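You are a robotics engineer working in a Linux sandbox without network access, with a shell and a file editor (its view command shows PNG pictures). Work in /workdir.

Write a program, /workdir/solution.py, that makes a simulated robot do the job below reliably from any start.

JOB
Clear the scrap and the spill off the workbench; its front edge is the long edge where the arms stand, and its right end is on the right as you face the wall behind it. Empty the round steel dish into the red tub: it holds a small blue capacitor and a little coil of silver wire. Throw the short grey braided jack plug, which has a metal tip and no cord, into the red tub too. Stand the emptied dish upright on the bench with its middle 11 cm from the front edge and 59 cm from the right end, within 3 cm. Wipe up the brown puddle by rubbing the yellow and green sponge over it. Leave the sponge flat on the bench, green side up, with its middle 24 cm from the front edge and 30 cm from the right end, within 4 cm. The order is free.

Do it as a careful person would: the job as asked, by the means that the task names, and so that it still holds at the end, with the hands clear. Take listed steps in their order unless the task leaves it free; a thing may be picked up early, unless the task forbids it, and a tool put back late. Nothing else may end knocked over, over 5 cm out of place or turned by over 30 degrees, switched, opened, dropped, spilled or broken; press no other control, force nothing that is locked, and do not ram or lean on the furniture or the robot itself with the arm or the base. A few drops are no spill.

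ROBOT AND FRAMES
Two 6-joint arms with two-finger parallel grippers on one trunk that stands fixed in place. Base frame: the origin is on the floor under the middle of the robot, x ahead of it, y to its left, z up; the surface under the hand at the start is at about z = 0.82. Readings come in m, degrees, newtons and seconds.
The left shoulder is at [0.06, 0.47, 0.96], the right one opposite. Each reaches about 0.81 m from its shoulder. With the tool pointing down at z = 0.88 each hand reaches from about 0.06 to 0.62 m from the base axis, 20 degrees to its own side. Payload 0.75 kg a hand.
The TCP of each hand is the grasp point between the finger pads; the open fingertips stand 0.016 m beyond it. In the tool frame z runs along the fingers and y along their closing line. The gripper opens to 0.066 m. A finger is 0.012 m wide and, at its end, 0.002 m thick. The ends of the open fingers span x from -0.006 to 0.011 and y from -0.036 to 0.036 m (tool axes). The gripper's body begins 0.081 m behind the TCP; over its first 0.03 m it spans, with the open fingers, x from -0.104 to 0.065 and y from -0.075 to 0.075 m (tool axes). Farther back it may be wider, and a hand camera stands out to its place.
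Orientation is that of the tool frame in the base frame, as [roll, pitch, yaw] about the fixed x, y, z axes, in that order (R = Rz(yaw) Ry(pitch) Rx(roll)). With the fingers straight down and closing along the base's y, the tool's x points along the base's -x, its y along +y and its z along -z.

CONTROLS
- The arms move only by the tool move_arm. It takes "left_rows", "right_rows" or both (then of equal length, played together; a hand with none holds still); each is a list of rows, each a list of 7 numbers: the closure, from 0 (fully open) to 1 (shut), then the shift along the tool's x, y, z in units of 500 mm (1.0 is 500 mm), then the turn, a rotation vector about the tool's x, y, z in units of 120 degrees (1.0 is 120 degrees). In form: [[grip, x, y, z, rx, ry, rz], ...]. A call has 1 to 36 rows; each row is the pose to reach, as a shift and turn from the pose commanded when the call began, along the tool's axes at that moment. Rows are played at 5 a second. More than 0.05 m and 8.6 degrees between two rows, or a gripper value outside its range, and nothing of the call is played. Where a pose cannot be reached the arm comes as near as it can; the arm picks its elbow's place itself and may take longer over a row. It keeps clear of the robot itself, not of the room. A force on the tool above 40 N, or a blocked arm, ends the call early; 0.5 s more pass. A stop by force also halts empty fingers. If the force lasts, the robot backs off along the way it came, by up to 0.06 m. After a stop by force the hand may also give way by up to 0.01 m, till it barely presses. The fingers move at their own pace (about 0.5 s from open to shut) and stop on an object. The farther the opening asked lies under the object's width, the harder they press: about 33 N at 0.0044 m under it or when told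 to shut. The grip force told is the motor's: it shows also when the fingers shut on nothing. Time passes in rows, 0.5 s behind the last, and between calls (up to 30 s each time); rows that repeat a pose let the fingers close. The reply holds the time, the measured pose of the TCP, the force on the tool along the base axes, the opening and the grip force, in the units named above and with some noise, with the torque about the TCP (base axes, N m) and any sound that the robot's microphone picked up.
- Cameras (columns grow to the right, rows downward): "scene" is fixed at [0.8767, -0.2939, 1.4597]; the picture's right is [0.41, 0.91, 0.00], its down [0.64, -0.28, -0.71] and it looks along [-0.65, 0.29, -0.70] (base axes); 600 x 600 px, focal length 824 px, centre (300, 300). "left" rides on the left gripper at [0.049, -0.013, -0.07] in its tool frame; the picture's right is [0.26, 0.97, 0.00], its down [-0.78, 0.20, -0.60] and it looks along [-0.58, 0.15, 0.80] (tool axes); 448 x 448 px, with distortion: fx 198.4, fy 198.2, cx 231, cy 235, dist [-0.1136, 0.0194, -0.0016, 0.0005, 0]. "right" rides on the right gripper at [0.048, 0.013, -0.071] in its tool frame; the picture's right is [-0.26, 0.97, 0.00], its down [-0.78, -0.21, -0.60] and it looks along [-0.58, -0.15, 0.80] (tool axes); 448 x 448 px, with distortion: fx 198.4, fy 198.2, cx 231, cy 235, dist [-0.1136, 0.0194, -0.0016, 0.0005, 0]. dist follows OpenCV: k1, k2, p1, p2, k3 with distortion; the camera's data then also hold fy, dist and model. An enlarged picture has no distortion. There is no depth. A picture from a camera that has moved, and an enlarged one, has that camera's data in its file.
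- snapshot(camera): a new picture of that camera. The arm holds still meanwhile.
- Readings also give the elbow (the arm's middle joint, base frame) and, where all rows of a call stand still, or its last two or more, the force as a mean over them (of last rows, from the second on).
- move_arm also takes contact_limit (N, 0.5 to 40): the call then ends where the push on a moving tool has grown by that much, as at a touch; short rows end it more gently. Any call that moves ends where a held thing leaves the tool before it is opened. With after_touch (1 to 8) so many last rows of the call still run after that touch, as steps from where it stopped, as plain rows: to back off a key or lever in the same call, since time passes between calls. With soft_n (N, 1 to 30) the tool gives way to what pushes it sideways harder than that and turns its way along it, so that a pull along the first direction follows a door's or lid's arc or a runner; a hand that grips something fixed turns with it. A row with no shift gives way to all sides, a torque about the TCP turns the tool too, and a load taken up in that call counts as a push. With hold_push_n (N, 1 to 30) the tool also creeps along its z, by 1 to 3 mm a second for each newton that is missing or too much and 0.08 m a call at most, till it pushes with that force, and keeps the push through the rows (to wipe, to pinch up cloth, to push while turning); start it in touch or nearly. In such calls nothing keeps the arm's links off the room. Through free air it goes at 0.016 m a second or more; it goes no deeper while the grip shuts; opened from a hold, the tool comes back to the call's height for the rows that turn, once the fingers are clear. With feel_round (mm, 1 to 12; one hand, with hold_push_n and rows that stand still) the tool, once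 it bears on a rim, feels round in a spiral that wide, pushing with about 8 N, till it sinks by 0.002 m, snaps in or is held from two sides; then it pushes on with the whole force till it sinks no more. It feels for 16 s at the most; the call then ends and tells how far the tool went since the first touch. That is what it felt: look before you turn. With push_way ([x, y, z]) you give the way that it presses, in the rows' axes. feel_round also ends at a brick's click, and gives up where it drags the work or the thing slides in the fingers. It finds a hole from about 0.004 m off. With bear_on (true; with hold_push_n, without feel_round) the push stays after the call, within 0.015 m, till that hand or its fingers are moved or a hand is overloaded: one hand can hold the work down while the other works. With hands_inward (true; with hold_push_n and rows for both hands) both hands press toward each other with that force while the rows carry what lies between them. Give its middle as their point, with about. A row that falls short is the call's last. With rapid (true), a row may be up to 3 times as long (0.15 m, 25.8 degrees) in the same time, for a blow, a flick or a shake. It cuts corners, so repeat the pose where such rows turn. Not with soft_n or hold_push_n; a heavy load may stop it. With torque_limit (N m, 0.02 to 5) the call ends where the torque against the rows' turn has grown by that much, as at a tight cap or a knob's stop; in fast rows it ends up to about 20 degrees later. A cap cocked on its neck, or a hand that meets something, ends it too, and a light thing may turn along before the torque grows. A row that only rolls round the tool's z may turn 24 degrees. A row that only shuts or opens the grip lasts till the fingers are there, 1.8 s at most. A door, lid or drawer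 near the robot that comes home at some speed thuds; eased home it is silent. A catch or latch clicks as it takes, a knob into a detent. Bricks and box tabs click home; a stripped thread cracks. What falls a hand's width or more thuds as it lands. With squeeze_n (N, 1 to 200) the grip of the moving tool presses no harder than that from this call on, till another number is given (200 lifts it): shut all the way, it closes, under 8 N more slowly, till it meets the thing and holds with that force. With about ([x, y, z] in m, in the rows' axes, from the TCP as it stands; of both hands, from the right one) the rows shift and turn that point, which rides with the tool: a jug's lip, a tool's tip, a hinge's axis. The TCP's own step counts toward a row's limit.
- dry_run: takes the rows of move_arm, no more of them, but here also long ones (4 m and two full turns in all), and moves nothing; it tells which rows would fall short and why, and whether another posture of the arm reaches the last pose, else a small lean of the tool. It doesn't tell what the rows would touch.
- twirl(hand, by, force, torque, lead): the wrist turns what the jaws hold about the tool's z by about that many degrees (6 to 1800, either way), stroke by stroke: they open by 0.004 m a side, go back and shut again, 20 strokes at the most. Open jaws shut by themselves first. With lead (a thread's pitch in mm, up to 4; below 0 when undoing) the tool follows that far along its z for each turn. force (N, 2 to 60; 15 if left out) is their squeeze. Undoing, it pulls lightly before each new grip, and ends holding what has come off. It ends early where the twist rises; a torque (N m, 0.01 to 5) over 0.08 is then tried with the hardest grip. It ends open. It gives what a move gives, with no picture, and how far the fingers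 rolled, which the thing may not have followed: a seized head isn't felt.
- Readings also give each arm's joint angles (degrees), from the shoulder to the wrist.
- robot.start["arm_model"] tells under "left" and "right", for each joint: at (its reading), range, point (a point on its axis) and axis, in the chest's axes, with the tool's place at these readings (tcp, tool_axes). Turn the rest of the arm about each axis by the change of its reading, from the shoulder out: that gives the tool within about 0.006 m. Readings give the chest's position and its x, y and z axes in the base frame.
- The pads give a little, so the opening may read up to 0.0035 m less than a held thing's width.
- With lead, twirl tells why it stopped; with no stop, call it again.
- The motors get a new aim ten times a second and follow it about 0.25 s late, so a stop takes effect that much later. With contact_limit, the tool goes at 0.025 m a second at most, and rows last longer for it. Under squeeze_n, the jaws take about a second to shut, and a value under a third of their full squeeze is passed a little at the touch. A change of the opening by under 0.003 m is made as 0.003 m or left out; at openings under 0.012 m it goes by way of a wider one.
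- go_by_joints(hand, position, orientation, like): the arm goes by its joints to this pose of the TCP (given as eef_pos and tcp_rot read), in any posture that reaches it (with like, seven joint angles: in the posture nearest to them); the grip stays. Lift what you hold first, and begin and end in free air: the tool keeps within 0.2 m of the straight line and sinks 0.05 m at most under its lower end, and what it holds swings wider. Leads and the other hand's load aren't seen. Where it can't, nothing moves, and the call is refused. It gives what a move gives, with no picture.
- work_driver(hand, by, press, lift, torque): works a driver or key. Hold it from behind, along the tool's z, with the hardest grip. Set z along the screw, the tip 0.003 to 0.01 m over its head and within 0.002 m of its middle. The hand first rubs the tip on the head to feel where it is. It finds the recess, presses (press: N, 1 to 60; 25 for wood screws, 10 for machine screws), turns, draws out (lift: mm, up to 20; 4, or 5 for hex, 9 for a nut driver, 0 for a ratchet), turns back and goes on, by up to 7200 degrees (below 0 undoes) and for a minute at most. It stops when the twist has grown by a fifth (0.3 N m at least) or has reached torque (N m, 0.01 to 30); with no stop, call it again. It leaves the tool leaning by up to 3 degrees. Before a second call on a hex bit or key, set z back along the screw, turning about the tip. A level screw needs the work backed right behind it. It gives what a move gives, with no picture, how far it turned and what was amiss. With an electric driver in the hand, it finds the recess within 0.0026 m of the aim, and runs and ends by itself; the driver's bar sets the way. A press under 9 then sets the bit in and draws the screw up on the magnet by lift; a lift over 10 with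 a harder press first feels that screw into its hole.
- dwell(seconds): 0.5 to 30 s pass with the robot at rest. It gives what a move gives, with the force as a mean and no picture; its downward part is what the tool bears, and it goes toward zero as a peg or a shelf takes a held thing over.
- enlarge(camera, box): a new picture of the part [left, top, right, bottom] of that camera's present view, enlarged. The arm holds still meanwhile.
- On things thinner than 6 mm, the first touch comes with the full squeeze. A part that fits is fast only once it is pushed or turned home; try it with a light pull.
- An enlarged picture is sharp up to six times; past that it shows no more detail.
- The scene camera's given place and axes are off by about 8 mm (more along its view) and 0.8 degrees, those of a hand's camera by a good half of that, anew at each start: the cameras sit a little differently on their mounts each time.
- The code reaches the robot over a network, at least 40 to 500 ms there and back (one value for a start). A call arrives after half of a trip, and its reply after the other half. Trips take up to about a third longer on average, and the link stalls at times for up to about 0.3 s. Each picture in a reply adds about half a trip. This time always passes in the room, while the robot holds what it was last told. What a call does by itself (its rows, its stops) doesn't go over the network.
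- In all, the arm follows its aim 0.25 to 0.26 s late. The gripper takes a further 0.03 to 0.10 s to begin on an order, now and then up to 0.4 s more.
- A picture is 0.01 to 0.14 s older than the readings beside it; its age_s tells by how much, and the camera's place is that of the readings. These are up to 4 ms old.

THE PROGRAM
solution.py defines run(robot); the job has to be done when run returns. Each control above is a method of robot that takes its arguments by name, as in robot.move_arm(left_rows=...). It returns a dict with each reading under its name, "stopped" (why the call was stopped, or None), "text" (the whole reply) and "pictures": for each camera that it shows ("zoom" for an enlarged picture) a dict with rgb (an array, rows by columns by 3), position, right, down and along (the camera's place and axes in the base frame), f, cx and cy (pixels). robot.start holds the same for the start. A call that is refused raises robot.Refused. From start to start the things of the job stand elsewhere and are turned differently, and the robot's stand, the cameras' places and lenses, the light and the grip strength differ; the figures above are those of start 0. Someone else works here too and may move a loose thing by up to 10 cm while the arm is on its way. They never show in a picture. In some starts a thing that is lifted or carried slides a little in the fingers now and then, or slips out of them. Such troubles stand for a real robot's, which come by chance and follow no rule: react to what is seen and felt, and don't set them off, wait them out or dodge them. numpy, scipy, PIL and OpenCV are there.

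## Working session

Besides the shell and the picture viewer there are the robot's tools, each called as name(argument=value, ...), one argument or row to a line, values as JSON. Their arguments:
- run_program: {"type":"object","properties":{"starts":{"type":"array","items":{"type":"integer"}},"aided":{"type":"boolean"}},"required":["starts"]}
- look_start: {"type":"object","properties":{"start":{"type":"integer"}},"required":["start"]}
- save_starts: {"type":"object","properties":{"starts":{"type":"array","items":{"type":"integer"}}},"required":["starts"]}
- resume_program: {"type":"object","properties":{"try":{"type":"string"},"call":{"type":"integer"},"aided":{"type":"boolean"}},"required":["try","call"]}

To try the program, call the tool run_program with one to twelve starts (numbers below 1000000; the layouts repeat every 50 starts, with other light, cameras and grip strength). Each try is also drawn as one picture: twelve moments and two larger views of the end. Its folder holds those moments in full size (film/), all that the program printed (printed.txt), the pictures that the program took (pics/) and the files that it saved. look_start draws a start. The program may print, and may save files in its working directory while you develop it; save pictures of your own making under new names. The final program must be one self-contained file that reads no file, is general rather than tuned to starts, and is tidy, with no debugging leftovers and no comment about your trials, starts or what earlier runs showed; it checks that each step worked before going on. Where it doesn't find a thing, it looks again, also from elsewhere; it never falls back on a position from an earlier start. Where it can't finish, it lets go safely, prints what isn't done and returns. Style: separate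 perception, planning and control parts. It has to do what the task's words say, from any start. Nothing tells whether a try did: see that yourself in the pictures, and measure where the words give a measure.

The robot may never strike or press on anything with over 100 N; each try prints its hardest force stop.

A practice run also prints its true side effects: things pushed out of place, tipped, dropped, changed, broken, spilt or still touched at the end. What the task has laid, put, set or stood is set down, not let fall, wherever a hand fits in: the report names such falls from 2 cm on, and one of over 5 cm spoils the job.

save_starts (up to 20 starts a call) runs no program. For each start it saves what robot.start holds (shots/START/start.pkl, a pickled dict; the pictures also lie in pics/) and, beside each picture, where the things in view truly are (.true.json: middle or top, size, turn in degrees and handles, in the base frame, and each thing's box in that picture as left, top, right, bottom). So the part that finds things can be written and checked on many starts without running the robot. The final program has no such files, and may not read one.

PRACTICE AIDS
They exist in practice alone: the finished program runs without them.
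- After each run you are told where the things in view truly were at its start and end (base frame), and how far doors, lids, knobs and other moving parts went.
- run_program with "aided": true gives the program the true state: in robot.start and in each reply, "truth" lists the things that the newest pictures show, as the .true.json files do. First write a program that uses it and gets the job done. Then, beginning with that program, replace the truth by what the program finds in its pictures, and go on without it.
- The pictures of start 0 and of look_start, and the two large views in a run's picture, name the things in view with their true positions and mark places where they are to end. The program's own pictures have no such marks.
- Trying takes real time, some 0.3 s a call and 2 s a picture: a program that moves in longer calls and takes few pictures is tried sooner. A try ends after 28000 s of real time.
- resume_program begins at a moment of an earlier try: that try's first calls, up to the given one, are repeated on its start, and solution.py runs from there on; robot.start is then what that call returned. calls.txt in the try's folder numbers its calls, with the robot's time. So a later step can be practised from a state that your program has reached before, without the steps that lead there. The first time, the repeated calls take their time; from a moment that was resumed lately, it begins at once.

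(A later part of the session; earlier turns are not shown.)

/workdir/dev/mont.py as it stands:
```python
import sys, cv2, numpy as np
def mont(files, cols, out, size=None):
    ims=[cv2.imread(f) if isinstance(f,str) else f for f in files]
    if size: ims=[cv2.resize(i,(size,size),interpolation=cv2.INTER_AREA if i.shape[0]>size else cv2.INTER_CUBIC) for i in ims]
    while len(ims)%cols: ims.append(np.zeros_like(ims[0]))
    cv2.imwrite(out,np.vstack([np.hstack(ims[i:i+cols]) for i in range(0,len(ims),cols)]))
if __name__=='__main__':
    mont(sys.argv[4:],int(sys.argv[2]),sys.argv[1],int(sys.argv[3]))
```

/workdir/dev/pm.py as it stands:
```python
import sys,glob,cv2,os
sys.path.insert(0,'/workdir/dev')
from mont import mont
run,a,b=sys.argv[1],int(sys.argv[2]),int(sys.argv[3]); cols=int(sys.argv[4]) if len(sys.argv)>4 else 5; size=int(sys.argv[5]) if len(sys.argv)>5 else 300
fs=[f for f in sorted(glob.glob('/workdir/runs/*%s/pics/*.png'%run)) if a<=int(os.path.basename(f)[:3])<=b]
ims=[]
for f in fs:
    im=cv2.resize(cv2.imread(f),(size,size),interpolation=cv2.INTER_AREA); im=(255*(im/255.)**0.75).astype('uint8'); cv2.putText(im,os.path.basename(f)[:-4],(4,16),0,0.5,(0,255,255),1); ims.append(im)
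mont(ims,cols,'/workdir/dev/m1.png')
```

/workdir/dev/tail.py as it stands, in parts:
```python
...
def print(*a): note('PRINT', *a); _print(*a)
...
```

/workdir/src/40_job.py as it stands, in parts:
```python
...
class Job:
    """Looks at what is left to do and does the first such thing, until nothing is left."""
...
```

```bash
cd /workdir; for f in $(grep -l "thud" runs/*/notes.txt); do echo == $f; grep -B7 -A3 "thud" $f | grep -v "route" | cut -c1-170 | head -14; done 2>&1 | head -150
```

```text
== runs/011_start0/notes.txt
 50 119.3      held? dish [[0.478, -0.128, 0.841], -92, 12] cap [[0.495, -0.122, 0.839], -93, 12] coil [[0.463, -0.126, 0.834], -94, 12] plug [[0.473, 0.01, 0.826], 149, 
 52 128.5     moved right Pose([0.4031 0.0745 0.9162] yaw 37.4 tilt 42.0) err [-1.7 -0.3 -1.4] [-0.2 -0.3 -0.1] F [-1.7, -4, 2.3] w 0.0041
 53 128.5   look right 62 Pose([0.4021 0.0741 0.9157] yaw 37.2 tilt 42.0) [ 1.1  0.3 -2.8] [1.3 0.2 0.6]
 53 128.5      held? dish [[0.42, 0.05, 0.896], -62, 13] cap [[0.432, 0.063, 0.894], -63, 13] coil [[0.406, 0.044, 0.888], -64, 13] plug [[0.473, 0.01, 0.826], 149, 90]
 53 128.5 find tub None true [[0.468, 0.02, 0.847], 34, 0]
 56 137.8     moved right Pose([0.4723 0.0398 0.9648] yaw -49.8 tilt 75.0) err [-1.7  1.6  8.2] [ 0.6 -0.4  0.4] F [2.1, 3.1, 4.4] w 0.0038
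 57 139.3 SOUND [heard: thud]
 57 139.3     moved right Pose([0.4807 0.0299 0.9641] yaw -72.3 tilt 82.8) err [-1.1 -1.3  0.3] [-0.   0.1  0.1] F [1.4, 3.5, 5.6] w 0.0038
 60 139.3   look right 41 Pose([0.4827 0.0275 0.9681] yaw -72.4 tilt 81.8) [ 4.2 -0.8  0.9] [ 0.3 -0.  -1.7]
 60 139.3      held? dish [[0.456, 0.039, 0.938], -176, 108] cap [[0.494, 0.003, 0.828], 3, 108] coil [[0.446, 0.043, 0.825], -150, 0] plug [[0.467, -0.014, 0.826], -165,
== runs/012_start7/notes.txt
 51 117.0   look left 60 Pose([ 0.4461 -0.0897  0.8559] yaw -67.1 tilt 41.6) [ 4.4  6.8 -3.5] [-0.4  0.4 -0.3]
 51 117.0      held? dish [[0.477, -0.08, 0.84], -89, 9] cap [[0.494, -0.075, 0.833], -90, 9] coil [[0.461, -0.081, 0.835], -89, 9] plug [[0.487, 0.089, 0.826], 174, 0]
 53 124.3     moved left Pose([0.4372 0.0203 0.9162] yaw 0.4 tilt 42.0) err [-0.5 -0.2 -0.7] [-0.1  0.   0.4] F [-10.1, 21.6, -1.6] w 0.0034
 54 124.3   look left 62 Pose([0.433  0.0195 0.9118] yaw 0.7 tilt 41.1) [ 0.7  6.2 -7.1] [ 0.5  1.3 -0.4]
 54 124.3      held? dish [[0.434, 0.053, 0.896], -21, 8] cap [[0.434, 0.071, 0.889], -23, 8] coil [[0.428, 0.038, 0.89], -21, 8] plug [[0.487, 0.089, 0.826], 174, 0]
 54 124.3 find tub None true [[0.472, 0.095, 0.847], -109, 0]
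 57 132.9 SOUND [heard: thud]
 57 132.9     moved left Pose([0.4813 0.0686 0.9583] yaw 47.6 tilt 63.0) err [0.8 0.1 0.3] [-0.5 -0.2 -0.3] F [-19.8, 9.4, -1] w 0.0032
 58 134.2     moved left Pose([0.4893 0.0774 0.9577] yaw 58.3 tilt 71.4) err [ 0.  -1.   0.8] [-0.4  0.2 -0.3] F [-20.4, 8.9, 0.8] w 0.0032
 61 134.2   look left 42 Pose([0.4944 0.0752 0.9708] yaw 60.5 tilt 73.9) [5.8 5.  5.2] [-1.9 -0.8  0.6]
== runs/013_start14/notes.txt
 90 207.8   look left 55 Pose([0.4282 0.0693 0.9278] yaw -4.6 tilt 20.8) [-2.1  0.5 -4.1] [-2.5  1.1  1.7]
 90 207.8 find tub NONE true [[0.462, 0.154, 0.847], -175, 0]
 91 207.8 find tub [Thing(0.4649 0.1537 5.0)] true [[0.462, 0.154, 0.847], -175, 0]
 92 207.8   look left 56 Pose([0.4281 0.0693 0.9276] yaw -4.6 tilt 20.8) [-2.2  0.5 -4.3] [-2.5  1.1  1.7]
 92 207.8 held [0.4364 0.1077 0.911 ] 1.057 true [[0.431, 0.106, 0.913], -24, 2]
 93 215.1     moved left Pose([0.4318 0.0716 0.9279] yaw -4.1 tilt 20.4) err [ 0.5 -0.7  0.9] [-0.2  0.   0.3] F [-12, 14.6, -2.9] w 0.0031
 95 225.7 SOUND [heard: thud]
 96 228.5     moved left Pose([0.49   0.1834 0.971 ] yaw -245.0 tilt 113.0) err [ 1.3 -1.1  1.2] [-0.  -0.4 -0.4] F [-12.7, 2, 5.6] w 0.0031
 97 230.3 grip left [0] 0.0031 32.9
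 99 238.6     moved left Pose([0.4318 0.0716 0.9279] yaw -4.1 tilt 20.4) err [-1.1 -0.7  2.3] [-0.5  0.5  0.1] F [-12.2, 18.4, -2.9] w 0.0031
== runs/014_start22/notes.txt
 67 155.4     moved right Pose([ 0.3982 -0.1175  0.8471] yaw 60.0 tilt 20.0) err [-0.6  1.2 -0.3] [ 0.1 -0.1  0. ] F [3.4, 0.8, 5] w 0.0215
 68 155.4   look right 28 Pose([ 0.398  -0.1168  0.8467] yaw 59.8 tilt 20.3) [-0.5 -1.7  2.5] [ 3.  -1.3 -1.8]
 69 158.1 grip right [0] 0.0049 26.1
 70 160.2     moved right Pose([ 0.3988 -0.116   0.8702] yaw 60.0 tilt 20.7) err [-0.9 -1.  -1.9] [-0.3  0.3 -0.2] F [-0.8, -2.4, -10.8] w 0.0029
 71 160.2   look right 66 Pose([ 0.3976 -0.1169  0.8685] yaw 60.0 tilt 20.2) [-0.8 -1.6  2.7] [ 3.  -1.2 -1.7]
 71 160.2 held [ 0.4268 -0.1229  0.832 ] 28.79 true [[0.425, -0.128, 0.85], -92, 13]
 72 167.3 SOUND [heard: thud]
 73 169.4     moved right Pose([ 0.3835 -0.0703  0.9314] yaw -5.8 tilt 39.8) err [-0.1  1.5  1.9] [ 0.3 -0.   0.1] F [3, 5.2, 6.4] w 0.0023
 74 169.4   look right 32 Pose([ 0.378  -0.0683  0.9228] yaw -2.0 tilt 37.8) [-6.2 -1.1 -7.8] [2.9 1.4 0.7]
 74 169.4 find tub NONE true [[0.423, -0.03, 0.847], 179, 0]
== runs/016_start26/notes.txt
 71 177.8 held [0.446  0.0274 0.9119] 2.036 true [[0.44, 0.025, 0.912], -55, 2]
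 72 185.3     moved left Pose([ 0.4315 -0.0041  0.9277] yaw -13.5 tilt 39.9) err [-0.4 -0.3  1. ] [-0.   0.1 -0.2] F [-11.8, 22.1, -2.2] w 0.0039
 74 192.4     moved left Pose([0.4654 0.0203 0.9712] yaw 7.0 tilt 41.7) err [-1.4  0.2 -0.8] [-0.1 -0.1  0.2] F [18.1, -15.9, -0.4] w 0.0036
 75 192.4   look left 65 Pose([0.4662 0.0254 0.9684] yaw 7.9 tilt 41.5) [-3.6 -3.5  0.1] [ 0.5 -3.2 -1.2]
 76 198.4     moved left Pose([0.4858 0.0523 0.967 ] yaw 38.0 tilt 65.2) err [0.6 0.5 0.1] [ 0.4 -0.1 -0. ] F [4.2, -4.2, 4.1] w 0.0036
 77 198.4   look left 62 Pose([0.4841 0.0539 0.9612] yaw 37.4 tilt 63.5) [-5.9 -2.4 -5.8] [ 1.8 -2.7 -0.5]
 78 205.0 SOUND [heard: thud]
 78 205.0     moved left Pose([0.5121 0.0936 0.9543] yaw -260.8 tilt 99.9) err [ 0.3 -1.8 -1.3] [-0.1  0.  -0.1] F [-19.8, 5.8, 5.9] w 0.0036
 79 205.0   look left 32 Pose([0.5102 0.0894 0.9492] yaw -261.4 tilt 100.0) [-8.1 -4.8 -9.7] [ 1.8 -1.5 -0.9]
 81 216.5     moved left Pose([ 0.4315 -0.0041  0.9397] yaw -13.5 tilt 39.9) err [ 1.1 -1.   3.1] [-0.4  0.2  0.2] F [-11.9, 23.4, -3.9] w 0.0039
== runs/019_start63/notes.txt
 67 145.3 held [ 0.4933 -0.0897  0.9071] 1.121 true [[0.492, -0.094, 0.909], -35, 1]
 68 149.6     moved right Pose([ 0.5251 -0.1157  0.9253] yaw 55.8 tilt 39.5) err [-1.3  0.3 -2.8] [-0.1  0.3  0.4] F [-5, -2.9, -7.2] w 0.0042
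 70 156.1     moved right Pose([ 0.5192 -0.0706  0.9685] yaw 87.4 tilt 44.7) err [ 0.3 -0.5  0.4] [ 0.3  0.3 -0.1] F [3.6, 2.1, 4.1] w 0.004
 71 156.1   look right 35 Pose([ 0.5266 -0.0744  0.9755] yaw 86.4 tilt 44.6) [ 5.9 -0.5 -0.1] [-3.4 -0.6  1.4]
 72 161.5     moved right Pose([ 0.4912 -0.0466  0.9654] yaw -238.1 tilt 67.9) err [0.5 1.9 2.2] [ 0.2 -0.4  0.1] F [-7.6, -15.7, 0.9] w 0.0038
 73 161.5   look right 40 Pose([ 0.4926 -0.0445  0.9768] yaw -239.9 tilt 68.1) [ 6.8 -0.3  9.2] [-2.7 -0.5  0.8]
 74 166.9 SOUND [heard: thud]
 74 166.9     moved right Pose([ 0.4545 -0.015   0.9582] yaw -174.3 tilt 102.0) err [ 2.4 -0.5  0.2] [ 0.3  0.4 -0.4] F [-6.3, -17, 5.8] w 0.0034
 75 166.9   look right 46 Pose([ 0.4533 -0.0106  0.9592] yaw -175.2 tilt 102.1) [ 3.2  4.6 10. ] [-2.4 -1.1  0. ]
 76 171.1     moved right Pose([ 0.501  -0.055   0.9808] yaw -254.0 tilt 59.7) err [-1.6  0.1 -1.4] [-0.5 -0.3 -0.1] F [-0.6, 0.2, -7.1] w 0.0032
== runs/024_start112/notes.txt
 91 203.5 held [0.5011 0.0143 0.9117] 0.9832 true [[0.496, 0.017, 0.912], -56, 2]
 92 208.3     moved left Pose([ 0.474  -0.0133  0.9268] yaw -41.4 tilt 38.4) err [ 0.4 -2.9  3.9] [-0.1  0.  -0.3] F [-10.8, 19.3, -2.1] w 0.0037
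 94 215.0     moved left Pose([0.5092 0.0052 0.9724] yaw -27.7 tilt 53.3) err [-0.6 -1.1  0.5] [ 0.2 -0.1  0.2] F [1.5, -1.4, 4.8] w 0.0037
 95 215.0   look left 52 Pose([5.076e-01 4.000e-04 9.766e-01] yaw -31.0 tilt 56.1) [ 3.1 -0.1  0.4] [-1.4 -2.2 -2.2]
 96 219.8     moved left Pose([0.5337 0.0353 0.9689] yaw -4.9 tilt 76.3) err [-0.4  0.8 -2.1] [ 0.2 -0.   0.1] F [-5.7, 2.2, 4] w 0.0037
 97 219.8   look left 37 Pose([0.5342 0.0362 0.9701] yaw -8.1 tilt 76.9) [3.9 0.1 3.7] [-2.1 -3.4 -0.6]
 98 225.6 SOUND [heard: thud]
 98 225.6     moved left Pose([0.5656 0.0743 0.9621] yaw -234.9 tilt 108.8) err [ 1.1 -1.5  4. ] [-0.4 -0.6  0.1] F [-13.4, 4.5, 6.6] w 0.0037
 99 225.6   look left 31 Pose([0.5677 0.0749 0.9683] yaw -231.0 tilt 108.9) [4.9 2.2 5.9] [-1.7 -3.6  2.3]
100 230.7     moved left Pose([0.5252 0.0248 0.9846] yaw -18.9 tilt 68.3) err [-0.2  0.3 -2.1] [-0.2  0.2 -0.2] F [12, -6.2, -6.9] w 0.0037
== runs/024_start169/notes.txt
 71 139.4 held [0.4501 0.2124 0.9124] 2.522 true [[0.445, 0.21, 0.914], -21, 3]
 72 145.7     moved left Pose([0.4509 0.175  0.9269] yaw 3.2 tilt 32.6) err [ 0.5 -0.9  1.2] [-0.3 -0.   0. ] F [14.2, -15.3, -1.8] w 0.0026
 74 152.0     moved left Pose([0.4657 0.209  0.9706] yaw 14.3 tilt 43.5) err [ 0.6  0.5 -0.6] [-0.1 -0.2  0.1] F [1.7, -2.8, 5.2] w 0.0026
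 75 152.0   look left 62 Pose([0.4683 0.2123 0.9724] yaw 12.6 tilt 44.5) [1.5 0.4 0.2] [ 0.6 -2.1 -1.3]
 76 156.7     moved left Pose([0.4808 0.2436 0.9668] yaw 47.6 tilt 69.5) err [ 0.3 -0.8  1.6] [ 0.4 -0.1 -0.1] F [2.4, -2, 5] w 0.0026
 77 156.7   look left 54 Pose([0.4812 0.2434 0.9679] yaw 47.2 tilt 69.1) [ 1.6  1.  -0.3] [ 0.6 -2.6 -0.3]
 78 162.5 SOUND [heard: thud]
 78 162.5     moved left Pose([0.5003 0.2885 0.9636] yaw -248.1 tilt 105.9) err [ 0.8 -0.6 -1.2] [-0.2 -0.2 -0.3] F [-14.5, -0.3, 5.7] w 0.0026
 79 162.5   look left NOT LOCATED Pose([0.5011 0.2879 0.9625] yaw -248.0 tilt 106.1) [ 1.6  1.  -0.3] [ 0.6 -2.6 -0.3]
 80 168.6     moved left Pose([0.4755 0.2315 0.9825] yaw 32.2 tilt 60.6) err [-0.3  0.6  0.4] [-0.   0.1  0.3] F [0.1, 1.6, -10.2] w 0.0026
== runs/031_start205/notes.txt
 68 160.2 held [0.3926 0.0849 0.9146] 2.873 true [[0.39, 0.084, 0.915], -44, 1]
 69 167.2     moved left Pose([0.3865 0.0471 0.9257] yaw -3.3 tilt 28.8) err [-0.8 -0.6 -1.2] [-0.1  0.1  0.1] F [-10.3, 18.4, -2.9] w 0.0037
 71 174.1     moved left Pose([0.4144 0.0763 0.9706] yaw 15.9 tilt 40.9) err [-0.5  0.1 -0.8] [-0.1  0.2 -0.2] F [14.2, -11.5, -1.9] w 0.0037
 72 174.1   look left 70 Pose([0.4147 0.0752 0.9727] yaw 14.8 tilt 42.7) [-1.3  0.2 -0.4] [-0.  -1.4 -1.4]
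 73 179.5     moved left Pose([0.4281 0.1117 0.9675] yaw 45.2 tilt 68.5) err [-0.4 -0.7 -2.6] [0.2 0.1 0.3] F [1.6, -2.4, 3.8] w 0.0037
 74 179.5   look left 62 Pose([0.4287 0.1116 0.9669] yaw 46.0 tilt 68.7) [-0.3  0.9  1.6] [-0.4 -2.2 -0.2]
 75 186.1 SOUND [heard: thud]
 75 186.1     moved left Pose([0.4459 0.1581 0.9621] yaw -249.5 tilt 106.4) err [ 0.6 -1.1  0.2] [ 0.  -0.  -0.4] F [-11.9, 2.5, 6.3] w 0.0037
 76 186.1   look left NOT LOCATED Pose([0.4465 0.157  0.9623] yaw -249.9 tilt 106.4) [-0.3  0.9  1.6] [-0.4 -2.2 -0.2]
 77 193.8     moved left Pose([0.4233 0.0993 0.983 ] yaw 31.6 tilt 59.1) err [-0.6  0.   2.5] [-0.5 -0.1  0.3] F [0.5, 0.8, -8.9] w 0.0037
== runs/031_start215/notes.txt
 68 158.4 held [0.3741 0.0561 0.9126] 0.14 true [[0.372, 0.051, 0.913], -53, 1]
 69 164.6     moved left Pose([0.358  0.0892 0.9307] yaw 22.6 tilt 42.2) err [ 1.5  0.1 -0.6] [-0.  -0.3  0. ] F [4.6, -15.2, -5] w 0.0031
 71 171.7     moved left Pose([0.3755 0.0727 0.9468] yaw 60.1 tilt 18.9) err [-0.3  0.4 -2.8] [ 0.4  0.1 -0.3] F [4.3, -5, 3.2] w 0.0031
 72 171.7   look left 48 Pose([0.3782 0.0626 0.9603] yaw 59.3 tilt 18.4) [-2.5  0.2  6.2] [-3.3  2.9  3.4]
 73 176.9     moved left Pose([0.3908 0.0905 0.9371] yaw 59.8 tilt 48.3) err [-0.7 -0.1 -1.5] [ 0.4 -0.3  0.1] F [-0.8, -1.2, 3.4] w 0.0031
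 74 176.9   look left 34 Pose([0.3987 0.0917 0.9418] yaw 60.5 tilt 47.3) [ 6.   1.6 12.4] [-3.   2.6  3.9]
 75 183.2 SOUND [heard: thud]
 75 183.2     moved left Pose([0.4032 0.1091 0.9517] yaw 65.2 tilt 88.1) err [ 0.7 -1.2 -0.7] [ 0.   0.2 -0.2] F [-13.9, 5.7, 5] w 0.0031
 76 183.2   look left 32 Pose([0.414  0.1155 0.9525] yaw 65.1 tilt 87.1) [16.1  9.2 13.9] [-2.   2.3  3.8]
 77 189.3     moved left Pose([0.3856 0.0844 0.9539] yaw 60.3 tilt 38.4) err [0.6 0.2 1.7] [-0.5 -0.1  0.1] F [2.5, -0.4, -7.1] w 0.0031
== runs/031_start274/notes.txt
 71 156.5 held [0.5024 0.1136 0.904 ] 0.2359 true [[0.499, 0.114, 0.903], -36, 1]
 72 162.2     moved left Pose([0.499  0.0741 0.9309] yaw -3.5 tilt 42.7) err [ 0.5  2.7 -3.6] [0.5 0.3 0.2] F [-10.6, 14.8, -2.6] w 0.0032
 74 168.7     moved left Pose([0.5285 0.107  0.9727] yaw 15.2 tilt 40.9) err [-0.1  0.  -0. ] [ 0.1 -0.   0.2] F [18.7, -13.1, 0.5] w 0.0032
 75 168.7   look left 61 Pose([0.5309 0.1004 0.985 ] yaw 13.9 tilt 42.8) [6.  6.2 3.2] [-3.   2.2  0.9]
 76 174.3     moved left Pose([0.5425 0.1427 0.9669] yaw 43.7 tilt 63.3) err [ 0.4 -0.9 -1.1] [ 0.2 -0.2 -0. ] F [-0.1, -1.4, 3.4] w 0.0031
 77 174.3   look left 47 Pose([0.5482 0.1442 0.9735] yaw 43.0 tilt 64.2) [11.3  8.6 10.9] [-3.7  0.8  1.7]
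 78 180.8 SOUND [heard: thud]
 78 180.8     moved left Pose([0.5601 0.1875 0.9473] yaw -250.7 tilt 97.4) err [ 0.9 -1.7  1.5] [-0.1 -0.2 -0.1] F [-15.4, 2, 4.9] w 0.0031
 79 180.8   look left 34 Pose([0.5668 0.1942 0.9507] yaw -248.4 tilt 97.8) [17.1 16.9 12.7] [-3.8 -0.4  3.3]
 80 185.9     moved left Pose([0.5377 0.1304 0.9833] yaw 30.4 tilt 55.3) err [-0.7  1.1 -0.3] [-0.4  0.2  0. ] F [1.1, 0.5, -7.2] w 0.0031
== runs/037_start209/notes.txt
 80 160.4 held [ 0.5337 -0.0496  0.912 ] 5.571 true [[0.53, -0.054, 0.912], -59, 6]
 81 167.2     moved right Pose([ 0.5631 -0.0792  0.9256] yaw 35.5 tilt 39.0) err [1.5 1.  5.1] [ 0.  -0.4 -0.1] F [-18.1, -10.7, -1.2] w 0.0042
 83 173.9     moved right Pose([ 0.5589 -0.0363  0.9704] yaw 57.9 tilt 53.8) err [ 0.8  0.7 -0.9] [ 0.3 -0.   0.2] F [2.7, 1.2, 4.1] w 0.0042
 84 173.9   look right 46 Pose([ 0.5645 -0.0416  0.9681] yaw 54.8 tilt 56.5) [ 9.  -5.9 -3.3] [ 5.5  2.7 -4.9]
 85 178.7     moved right Pose([ 0.5299 -0.012   0.9673] yaw 72.8 tilt 76.5) err [-0.9 -0.3 -0.6] [-0.1  0.1  0.1] F [3.2, 4.1, 3.7] w 0.0042
 86 178.7   look right 43 Pose([ 0.5321 -0.0161  0.9691] yaw 68.4 tilt 77.6) [12.1 -9.7 -1. ] [ 6.8  1.6 -2.8]
 87 183.9 SOUND [heard: thud]
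 87 183.9     moved right Pose([0.4919 0.0199 0.9618] yaw -141.5 tilt 108.7) err [1.7 0.4 1.2] [ 0.3  0.3 -0.2] F [-9.2, -21.3, 7.4] w 0.0042
 88 183.9   look right 41 Pose([0.496  0.0189 0.9692] yaw -138.3 tilt 108.2) [ 14.5 -11.1   5.3] [7.  2.  0.6]
 89 188.5     moved right Pose([ 0.54   -0.0205  0.9828] yaw 63.6 tilt 68.6) err [ 0.5 -1.6 -1.9] [-0.4 -0.4 -0. ] F [-3.3, -3, -8.2] w 0.0042
```

```bash
cd /workdir; cat > solution.py <<'E'
import numpy as np
from scipy.spatial.transform import Rotation as Ro
def run(robot):
    s = robot.start
    p0, R0 = np.array(s["right_eef_pos"]), Ro.from_euler("xyz", s["right_tcp_rot"], degrees=True)
    p1, R1 = np.array([0.4175, 0.0418, 0.94]), Ro.from_euler("xyz", [-170.7, 40.9, -131.9], degrees=True)
    top = np.r_[p0[:2], 0.94]
    path = [(p0 + (top - p0) * k / 6, R0) for k in range(7)]
    path += [(top + (p1 - top) * k / 15, Ro.from_rotvec((R1 * R0.inv()).as_rotvec() * k / 15) * R0) for k in range(1, 16)]
    for a in range(0, 21, 3):
        pa, Ra = path[a]
        rows = [[1.0, *(Ra.inv().apply(p - pa) / 0.5), *((Ra.inv() * R).as_rotvec(degrees=True) / 120)] for p, R in path[a + 1:a + 4]]
        r = robot.move_arm(right_rows=rows)
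        t = {t["name"].split()[-1]: (t["centre"], t["tilt"]) for t in robot.snapshot(camera="scene").get("truth") or []}
        print(r["right_eef_pos"], r["right_width"], "thud" in r["text"], [t.get(k) for k in ("dish", "capacitor", "coil")])
E
```

```text
(no output)
```

resume_program(
  try="043_start1338",
  call=76,
  aided=true,
)

```text
start 1338: the program crashed; ended at 196 s after 2 calls; force stops 0; side effects: dish is still touched; sponge was laid on the spill, not wiped over it; picture: runs/046_start1338/film.png
truly, at the start (base frame, m): blue capacitor middle [0.497, -0.074, 0.83], turned -90.0 degrees; red battery recycling tub middle [0.464, 0.052, 0.847], turned 83.0 degrees; tinned wire coil middle [0.465, -0.08, 0.827], turned -90.0 degrees; braided jack plug middle [0.36, 0.289, 0.824], turned -106.0 degrees; steel dish middle [0.48, -0.08, 0.834], turned -90.0 degrees; workbench front strip top [0.365, 0.4, 0.82], turned -90.0 degrees; sponge middle [0.301, -0.163, 0.836]; microfibre cloth middle [0.368, -0.332, 0.823], its own corners [[0.275, -0.235, 0.823], [0.269, -0.42, 0.823], [0.455, -0.427, 0.823], [0.461, -0.241, 0.823]], 100% lying open; bench cleaner bottle trigger middle [0.55, -0.389, 1.0], turned to -0.0 degrees (shut 0.0, open 20.0); green filter board middle [0.6, -0.03, 0.826], turned -82.0 degrees; flux pen middle [0.642, -0.134, 0.826], turned 0.0 degrees; flux pen's cap middle [0.642, -0.181, 0.826], turned 0.0 degrees; bench cleaner bottle middle [0.55, -0.42, 0.932], turned -90.0 degrees; flux brush middle [0.581, -0.32, 0.828], turned -10.0 degrees; soldering iron middle [0.736, -0.2, 0.9], turned 0.0 degrees
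truly, at the end (base frame, m): blue capacitor middle [0.497, -0.073, 0.884], turned -93.0 degrees; red battery recycling tub middle [0.464, 0.052, 0.847], turned 83.0 degrees; tinned wire coil middle [0.465, -0.078, 0.88], turned -92.0 degrees; braided jack plug middle [0.469, 0.045, 0.826], turned -47.0 degrees; steel dish middle [0.48, -0.079, 0.887], turned -92.0 degrees; workbench front strip top [0.365, 0.4, 0.82], turned -90.0 degrees; sponge middle [0.301, -0.163, 0.836]; green filter board middle [0.6, -0.03, 0.826], turned -82.0 degrees; flux pen middle [0.642, -0.134, 0.826], turned 0.0 degrees; flux pen's cap middle [0.642, -0.181, 0.826], turned 0.0 degrees; small hex driver middle [0.693, 0.128, 0.826], turned -154.0 degrees; tinner lid middle [0.765, -0.02, 0.832], turned -90.0 degrees; precision screwdriver middle [0.685, 0.184, 0.825], turned -131.0 degrees; microfibre cloth middle [0.368, -0.332, 0.823], its own corners [[0.275, -0.235, 0.823], [0.269, -0.42, 0.823], [0.455, -0.427, 0.823], [0.461, -0.241, 0.823]], 100% lying open; flux brush middle [0.581, -0.32, 0.828], turned -10.0 degrees; soldering iron's cord middle [0.742, -0.217, 0.845]
truly, parts that move: bench cleaner bottle trigger turns from 0 (shut) to 20 (open) degrees: -0 at the start, -0 to -0 on the way, -0 at the end
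Traceback (most recent call last):
  File "solution.py", line 14, in run
    t = {t["name"].split()[-1]: (t["centre"], t["tilt"]) for t in robot.snapshot(camera="scene").get("truth") or []}
                                 ~^^^^^^^^^^
KeyError: 'centre'
```

```bash
cd /workdir; sed -i 's/(t\["centre"\], t\["tilt"\])/(t.get("centre"), t.get("tilt"))/' solution.py
```

```text
(no output)
```

resume_program(
  try="043_start1338",
  call=76,
  aided=true,
)

```text
start 1338: the program ran to its end; ended at 206 s after 14 calls; force stops 0; side effects: dish is still touched; sponge was laid on the spill, not wiped over it; picture: runs/047_start1338/film.png
truly, at the start (base frame, m): blue capacitor middle [0.497, -0.074, 0.83], turned -90.0 degrees; red battery recycling tub middle [0.464, 0.052, 0.847], turned 83.0 degrees; tinned wire coil middle [0.465, -0.08, 0.827], turned -90.0 degrees; braided jack plug middle [0.36, 0.289, 0.824], turned -106.0 degrees; steel dish middle [0.48, -0.08, 0.834], turned -90.0 degrees; workbench front strip top [0.365, 0.4, 0.82], turned -90.0 degrees; sponge middle [0.301, -0.163, 0.836]; microfibre cloth middle [0.368, -0.332, 0.823], its own corners [[0.275, -0.235, 0.823], [0.269, -0.42, 0.823], [0.455, -0.427, 0.823], [0.461, -0.241, 0.823]], 100% lying open; bench cleaner bottle trigger middle [0.55, -0.389, 1.0], turned to -0.0 degrees (shut 0.0, open 20.0); green filter board middle [0.6, -0.03, 0.826], turned -82.0 degrees; flux pen middle [0.642, -0.134, 0.826], turned 0.0 degrees; flux pen's cap middle [0.642, -0.181, 0.826], turned 0.0 degrees; bench cleaner bottle middle [0.55, -0.42, 0.932], turned -90.0 degrees; flux brush middle [0.581, -0.32, 0.828], turned -10.0 degrees; soldering iron middle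 [0.736, -0.2, 0.9], turned 0.0 degrees
truly, at the end (base frame, m): blue capacitor middle [0.546, -0.124, 0.826], turned 120.0 degrees; red battery recycling tub middle [0.464, 0.052, 0.847], turned 83.0 degrees; braided jack plug middle [0.469, 0.045, 0.826], turned -47.0 degrees; steel dish middle [0.442, 0.019, 0.949], turned -56.0 degrees; workbench front strip top [0.365, 0.4, 0.82], turned -90.0 degrees; sponge middle [0.301, -0.163, 0.836]; green filter board middle [0.6, -0.03, 0.826], turned -82.0 degrees; small hex driver middle [0.693, 0.128, 0.826], turned -154.0 degrees; flux pen middle [0.642, -0.134, 0.826], turned 0.0 degrees; precision screwdriver middle [0.685, 0.184, 0.825], turned -131.0 degrees; back cover middle [0.61, 0.284, 0.824], turned -89.0 degrees; battery pack middle [0.606, 0.292, 0.829], turned -89.0 degrees; flux pen's cap middle [0.642, -0.181, 0.826], turned 0.0 degrees; solder reel middle [0.728, -0.117, 0.834], turned -90.0 degrees; adapter's barrel plug middle [0.767, 0.154, 0.825], turned 67.0 degrees; microfibre cloth middle [0.368, -0.332, 0.823], its own corners [[0.275, -0.235, 0.823], [0.269, -0.42, 0.823], [0.455, -0.427, 0.823], [0.461, -0.241, 0.823]], 100% lying open
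truly, parts that move: bench cleaner bottle trigger turns from 0 (shut) to 20 (open) degrees: -0 at the start, -0 to -0 on the way, -0 at the end
[0.4766, -0.0464, 0.905] 0.0036 False [([0.48, -0.079, 0.887], 9), ([0.497, -0.073, 0.883], 9), ([0.465, -0.078, 0.88], 9)]
[0.476, -0.0474, 0.9391] 0.003 False [([0.482, -0.079, 0.917], 13), ([0.504, -0.148, 0.876], 100), ([0.609, -0.237, 0.828], 41)]
[0.4664, -0.0322, 0.9406] 0.003 False [([0.476, -0.062, 0.92], 13), ([0.546, -0.124, 0.826], 144), None]
[0.4559, -0.0142, 0.9449] 0.003 False [([0.469, -0.043, 0.925], 12), ([0.546, -0.124, 0.826], 144), None]
[0.4427, 0.0036, 0.9501] 0.003 False [([0.46, -0.023, 0.932], 12), ([0.546, -0.124, 0.826], 144), None]
[0.431, 0.0214, 0.9569] 0.003 False [([0.452, -0.002, 0.941], 11), ([0.546, -0.124, 0.826], 144), None]
[0.4178, 0.0395, 0.9627] 0.003 False [([0.442, 0.019, 0.948], 11), ([0.546, -0.124, 0.826], 144), None]
```

```bash
cd /workdir
cat > solution.py <<'E'
import numpy as np
from scipy.spatial.transform import Rotation as Ro
def run(robot):
    s = robot.start
    p0, R0 = np.array(s["right_eef_pos"]), Ro.from_euler("xyz", s["right_tcp_rot"], degrees=True)
    p1, R1 = np.array([0.4175, 0.0418, 0.94]), Ro.from_euler("xyz", [-170.7, 40.9, -131.9], degrees=True)
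    top = np.r_[p0[:2], 0.94]
    path = [(p0 + (top - p0) * k / 6, R0) for k in range(7)]
    path += [(top + (p1 - top) * k / 15, Ro.from_rotvec((R1 * R0.inv()).as_rotvec() * k / 15) * R0) for k in range(1, 16)]
    for a in range(0, 21, 3):
        pa, Ra = path[a]
        rows = [[1.0, *(Ra.inv().apply(p - pa) / 0.5), *((Ra.inv() * R).as_rotvec(degrees=True) / 120)] for p, R in path[a + 1:a + 4]]
        r = robot.move_arm(right_rows=rows, squeeze_n=12)
        t = {t["name"].split()[-1]: (t.get("centre"), t.get("tilt")) for t in robot.snapshot(camera="scene").get("truth") or []}
        print(r["right_eef_pos"], r["right_width"], r["right_gripper_force"], r["stopped"], [t.get(k) for k in ("dish", "capacitor", "coil")])
E
```

```text
(no output)
```

resume_program(
  try="043_start1338",
  call=76,
  aided=true,
)

```text
start 1338: the program ran to its end; ended at 207 s after 14 calls; force stops 0; side effects: dish is still touched; sponge was laid on the spill, not wiped over it; picture: runs/048_start1338/film.png
truly, at the start (base frame, m): blue capacitor middle [0.497, -0.074, 0.83], turned -90.0 degrees; red battery recycling tub middle [0.464, 0.052, 0.847], turned 83.0 degrees; tinned wire coil middle [0.465, -0.08, 0.827], turned -90.0 degrees; braided jack plug middle [0.36, 0.289, 0.824], turned -106.0 degrees; steel dish middle [0.48, -0.08, 0.834], turned -90.0 degrees; workbench front strip top [0.365, 0.4, 0.82], turned -90.0 degrees; sponge middle [0.301, -0.163, 0.836]; microfibre cloth middle [0.368, -0.332, 0.823], its own corners [[0.275, -0.235, 0.823], [0.269, -0.42, 0.823], [0.455, -0.427, 0.823], [0.461, -0.241, 0.823]], 100% lying open; bench cleaner bottle trigger middle [0.55, -0.389, 1.0], turned to -0.0 degrees (shut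 0.0, open 20.0); green filter board middle [0.6, -0.03, 0.826], turned -82.0 degrees; flux pen middle [0.642, -0.134, 0.826], turned 0.0 degrees; flux pen's cap middle [0.642, -0.181, 0.826], turned 0.0 degrees; bench cleaner bottle middle [0.55, -0.42, 0.932], turned -90.0 degrees; flux brush middle [0.581, -0.32, 0.828], turned -10.0 degrees; soldering iron middle [0.736, -0.2, 0.9], turned 0.0 degrees
truly, at the end (base frame, m): blue capacitor middle [0.538, -0.137, 0.826], turned -136.0 degrees; red battery recycling tub middle [0.464, 0.052, 0.847], turned 83.0 degrees; tinned wire coil middle [0.466, -0.195, 0.823], turned 60.0 degrees; braided jack plug middle [0.469, 0.045, 0.826], turned -47.0 degrees; steel dish middle [0.446, 0.02, 0.939], turned -56.0 degrees; workbench front strip top [0.365, 0.4, 0.82], turned -90.0 degrees; sponge middle [0.301, -0.163, 0.836]; green filter board middle [0.6, -0.03, 0.826], turned -82.0 degrees; small hex driver middle [0.693, 0.128, 0.826], turned -154.0 degrees; flux pen middle [0.642, -0.134, 0.826], turned 0.0 degrees; precision screwdriver middle [0.685, 0.184, 0.825], turned -131.0 degrees; back cover middle [0.61, 0.284, 0.824], turned -89.0 degrees; battery pack middle [0.606, 0.292, 0.829], turned -89.0 degrees; flux pen's cap middle [0.642, -0.181, 0.826], turned 0.0 degrees; solder reel middle [0.728, -0.117, 0.834], turned -90.0 degrees; adapter's barrel plug middle [0.767, 0.154, 0.825], turned 67.0 degrees
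truly, parts that move: bench cleaner bottle trigger turns from 0 (shut) to 20 (open) degrees: -0 at the start, -0 to -0 on the way, -0 at the end
[0.477, -0.0464, 0.9049] 0.0039 13.1 None [([0.48, -0.079, 0.887], 9), ([0.497, -0.073, 0.883], 9), ([0.465, -0.078, 0.88], 9)]
[0.4762, -0.0473, 0.9411] 0.0021 19.7 None [([0.486, -0.078, 0.908], 15), ([0.538, -0.137, 0.826], 72), ([0.466, -0.195, 0.823], 180)]
[0.4663, -0.0323, 0.9417] 0.0024 12.7 None [([0.479, -0.061, 0.911], 14), ([0.538, -0.137, 0.826], 72), ([0.466, -0.195, 0.823], 180)]
[0.4557, -0.0134, 0.9467] 0.0024 13.4 None [([0.473, -0.04, 0.917], 14), ([0.538, -0.137, 0.826], 72), ([0.466, -0.195, 0.823], 180)]
[0.4432, 0.0034, 0.9506] 0.0024 12.6 None [([0.463, -0.022, 0.923], 13), ([0.538, -0.137, 0.826], 72), ([0.466, -0.195, 0.823], 180)]
[0.4308, 0.0209, 0.9582] 0.0024 12.4 None [([0.455, -0.001, 0.933], 12), ([0.538, -0.137, 0.826], 72), ([0.466, -0.195, 0.823], 180)]
[0.4193, 0.0388, 0.9635] 0.0024 13.3 None [([0.446, 0.019, 0.939], 12), ([0.538, -0.137, 0.826], 72), ([0.466, -0.195, 0.823], 180)]
```

```bash
cd /workdir; cp dev/final_v3.py solution.py; ls runs/043_start1338/pics | grep png | sed 's/.png//' | awk -F_ '$1>134' | tr '\n' ' '; python -B dev/pm.py 043_start1338 196 262 7 215
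```

```text
136_left 138_left 139_zoom 143_scene 144_zoom 147_right 149_right 150_zoom 156_left 158_left 159_zoom 162_left 164_left 165_zoom 168_scene 169_zoom 170_scene 171_scene 172_zoom 175_right 177_right 180_right 185_right 186_right 197_left 199_left 200_zoom 204_scene 205_zoom 208_right 210_right 211_zoom 217_left 219_left 220_zoom 222_left 224_left 225_zoom 229_scene 230_zoom 231_zoom 232_zoom 233_zoom 234_zoom 235_zoom 236_zoom 238_right 240_right 245_left 247_left 248_zoom 250_left 252_left 258_right 260_right 263_scene 264_scene 265_zoom 266_zoom 267_zoom 270_right 272_right 275_right 278_right 282_right 287_right 288_right 299_left 301_left 302_zoom 305_scene 306_zoom 309_right 311_right 312_zoom 315_scene 319_right 321_right 325_right 331_right 338_right 342_right 353_scene 354_zoom 357_right 359_right 360_zoom 
```

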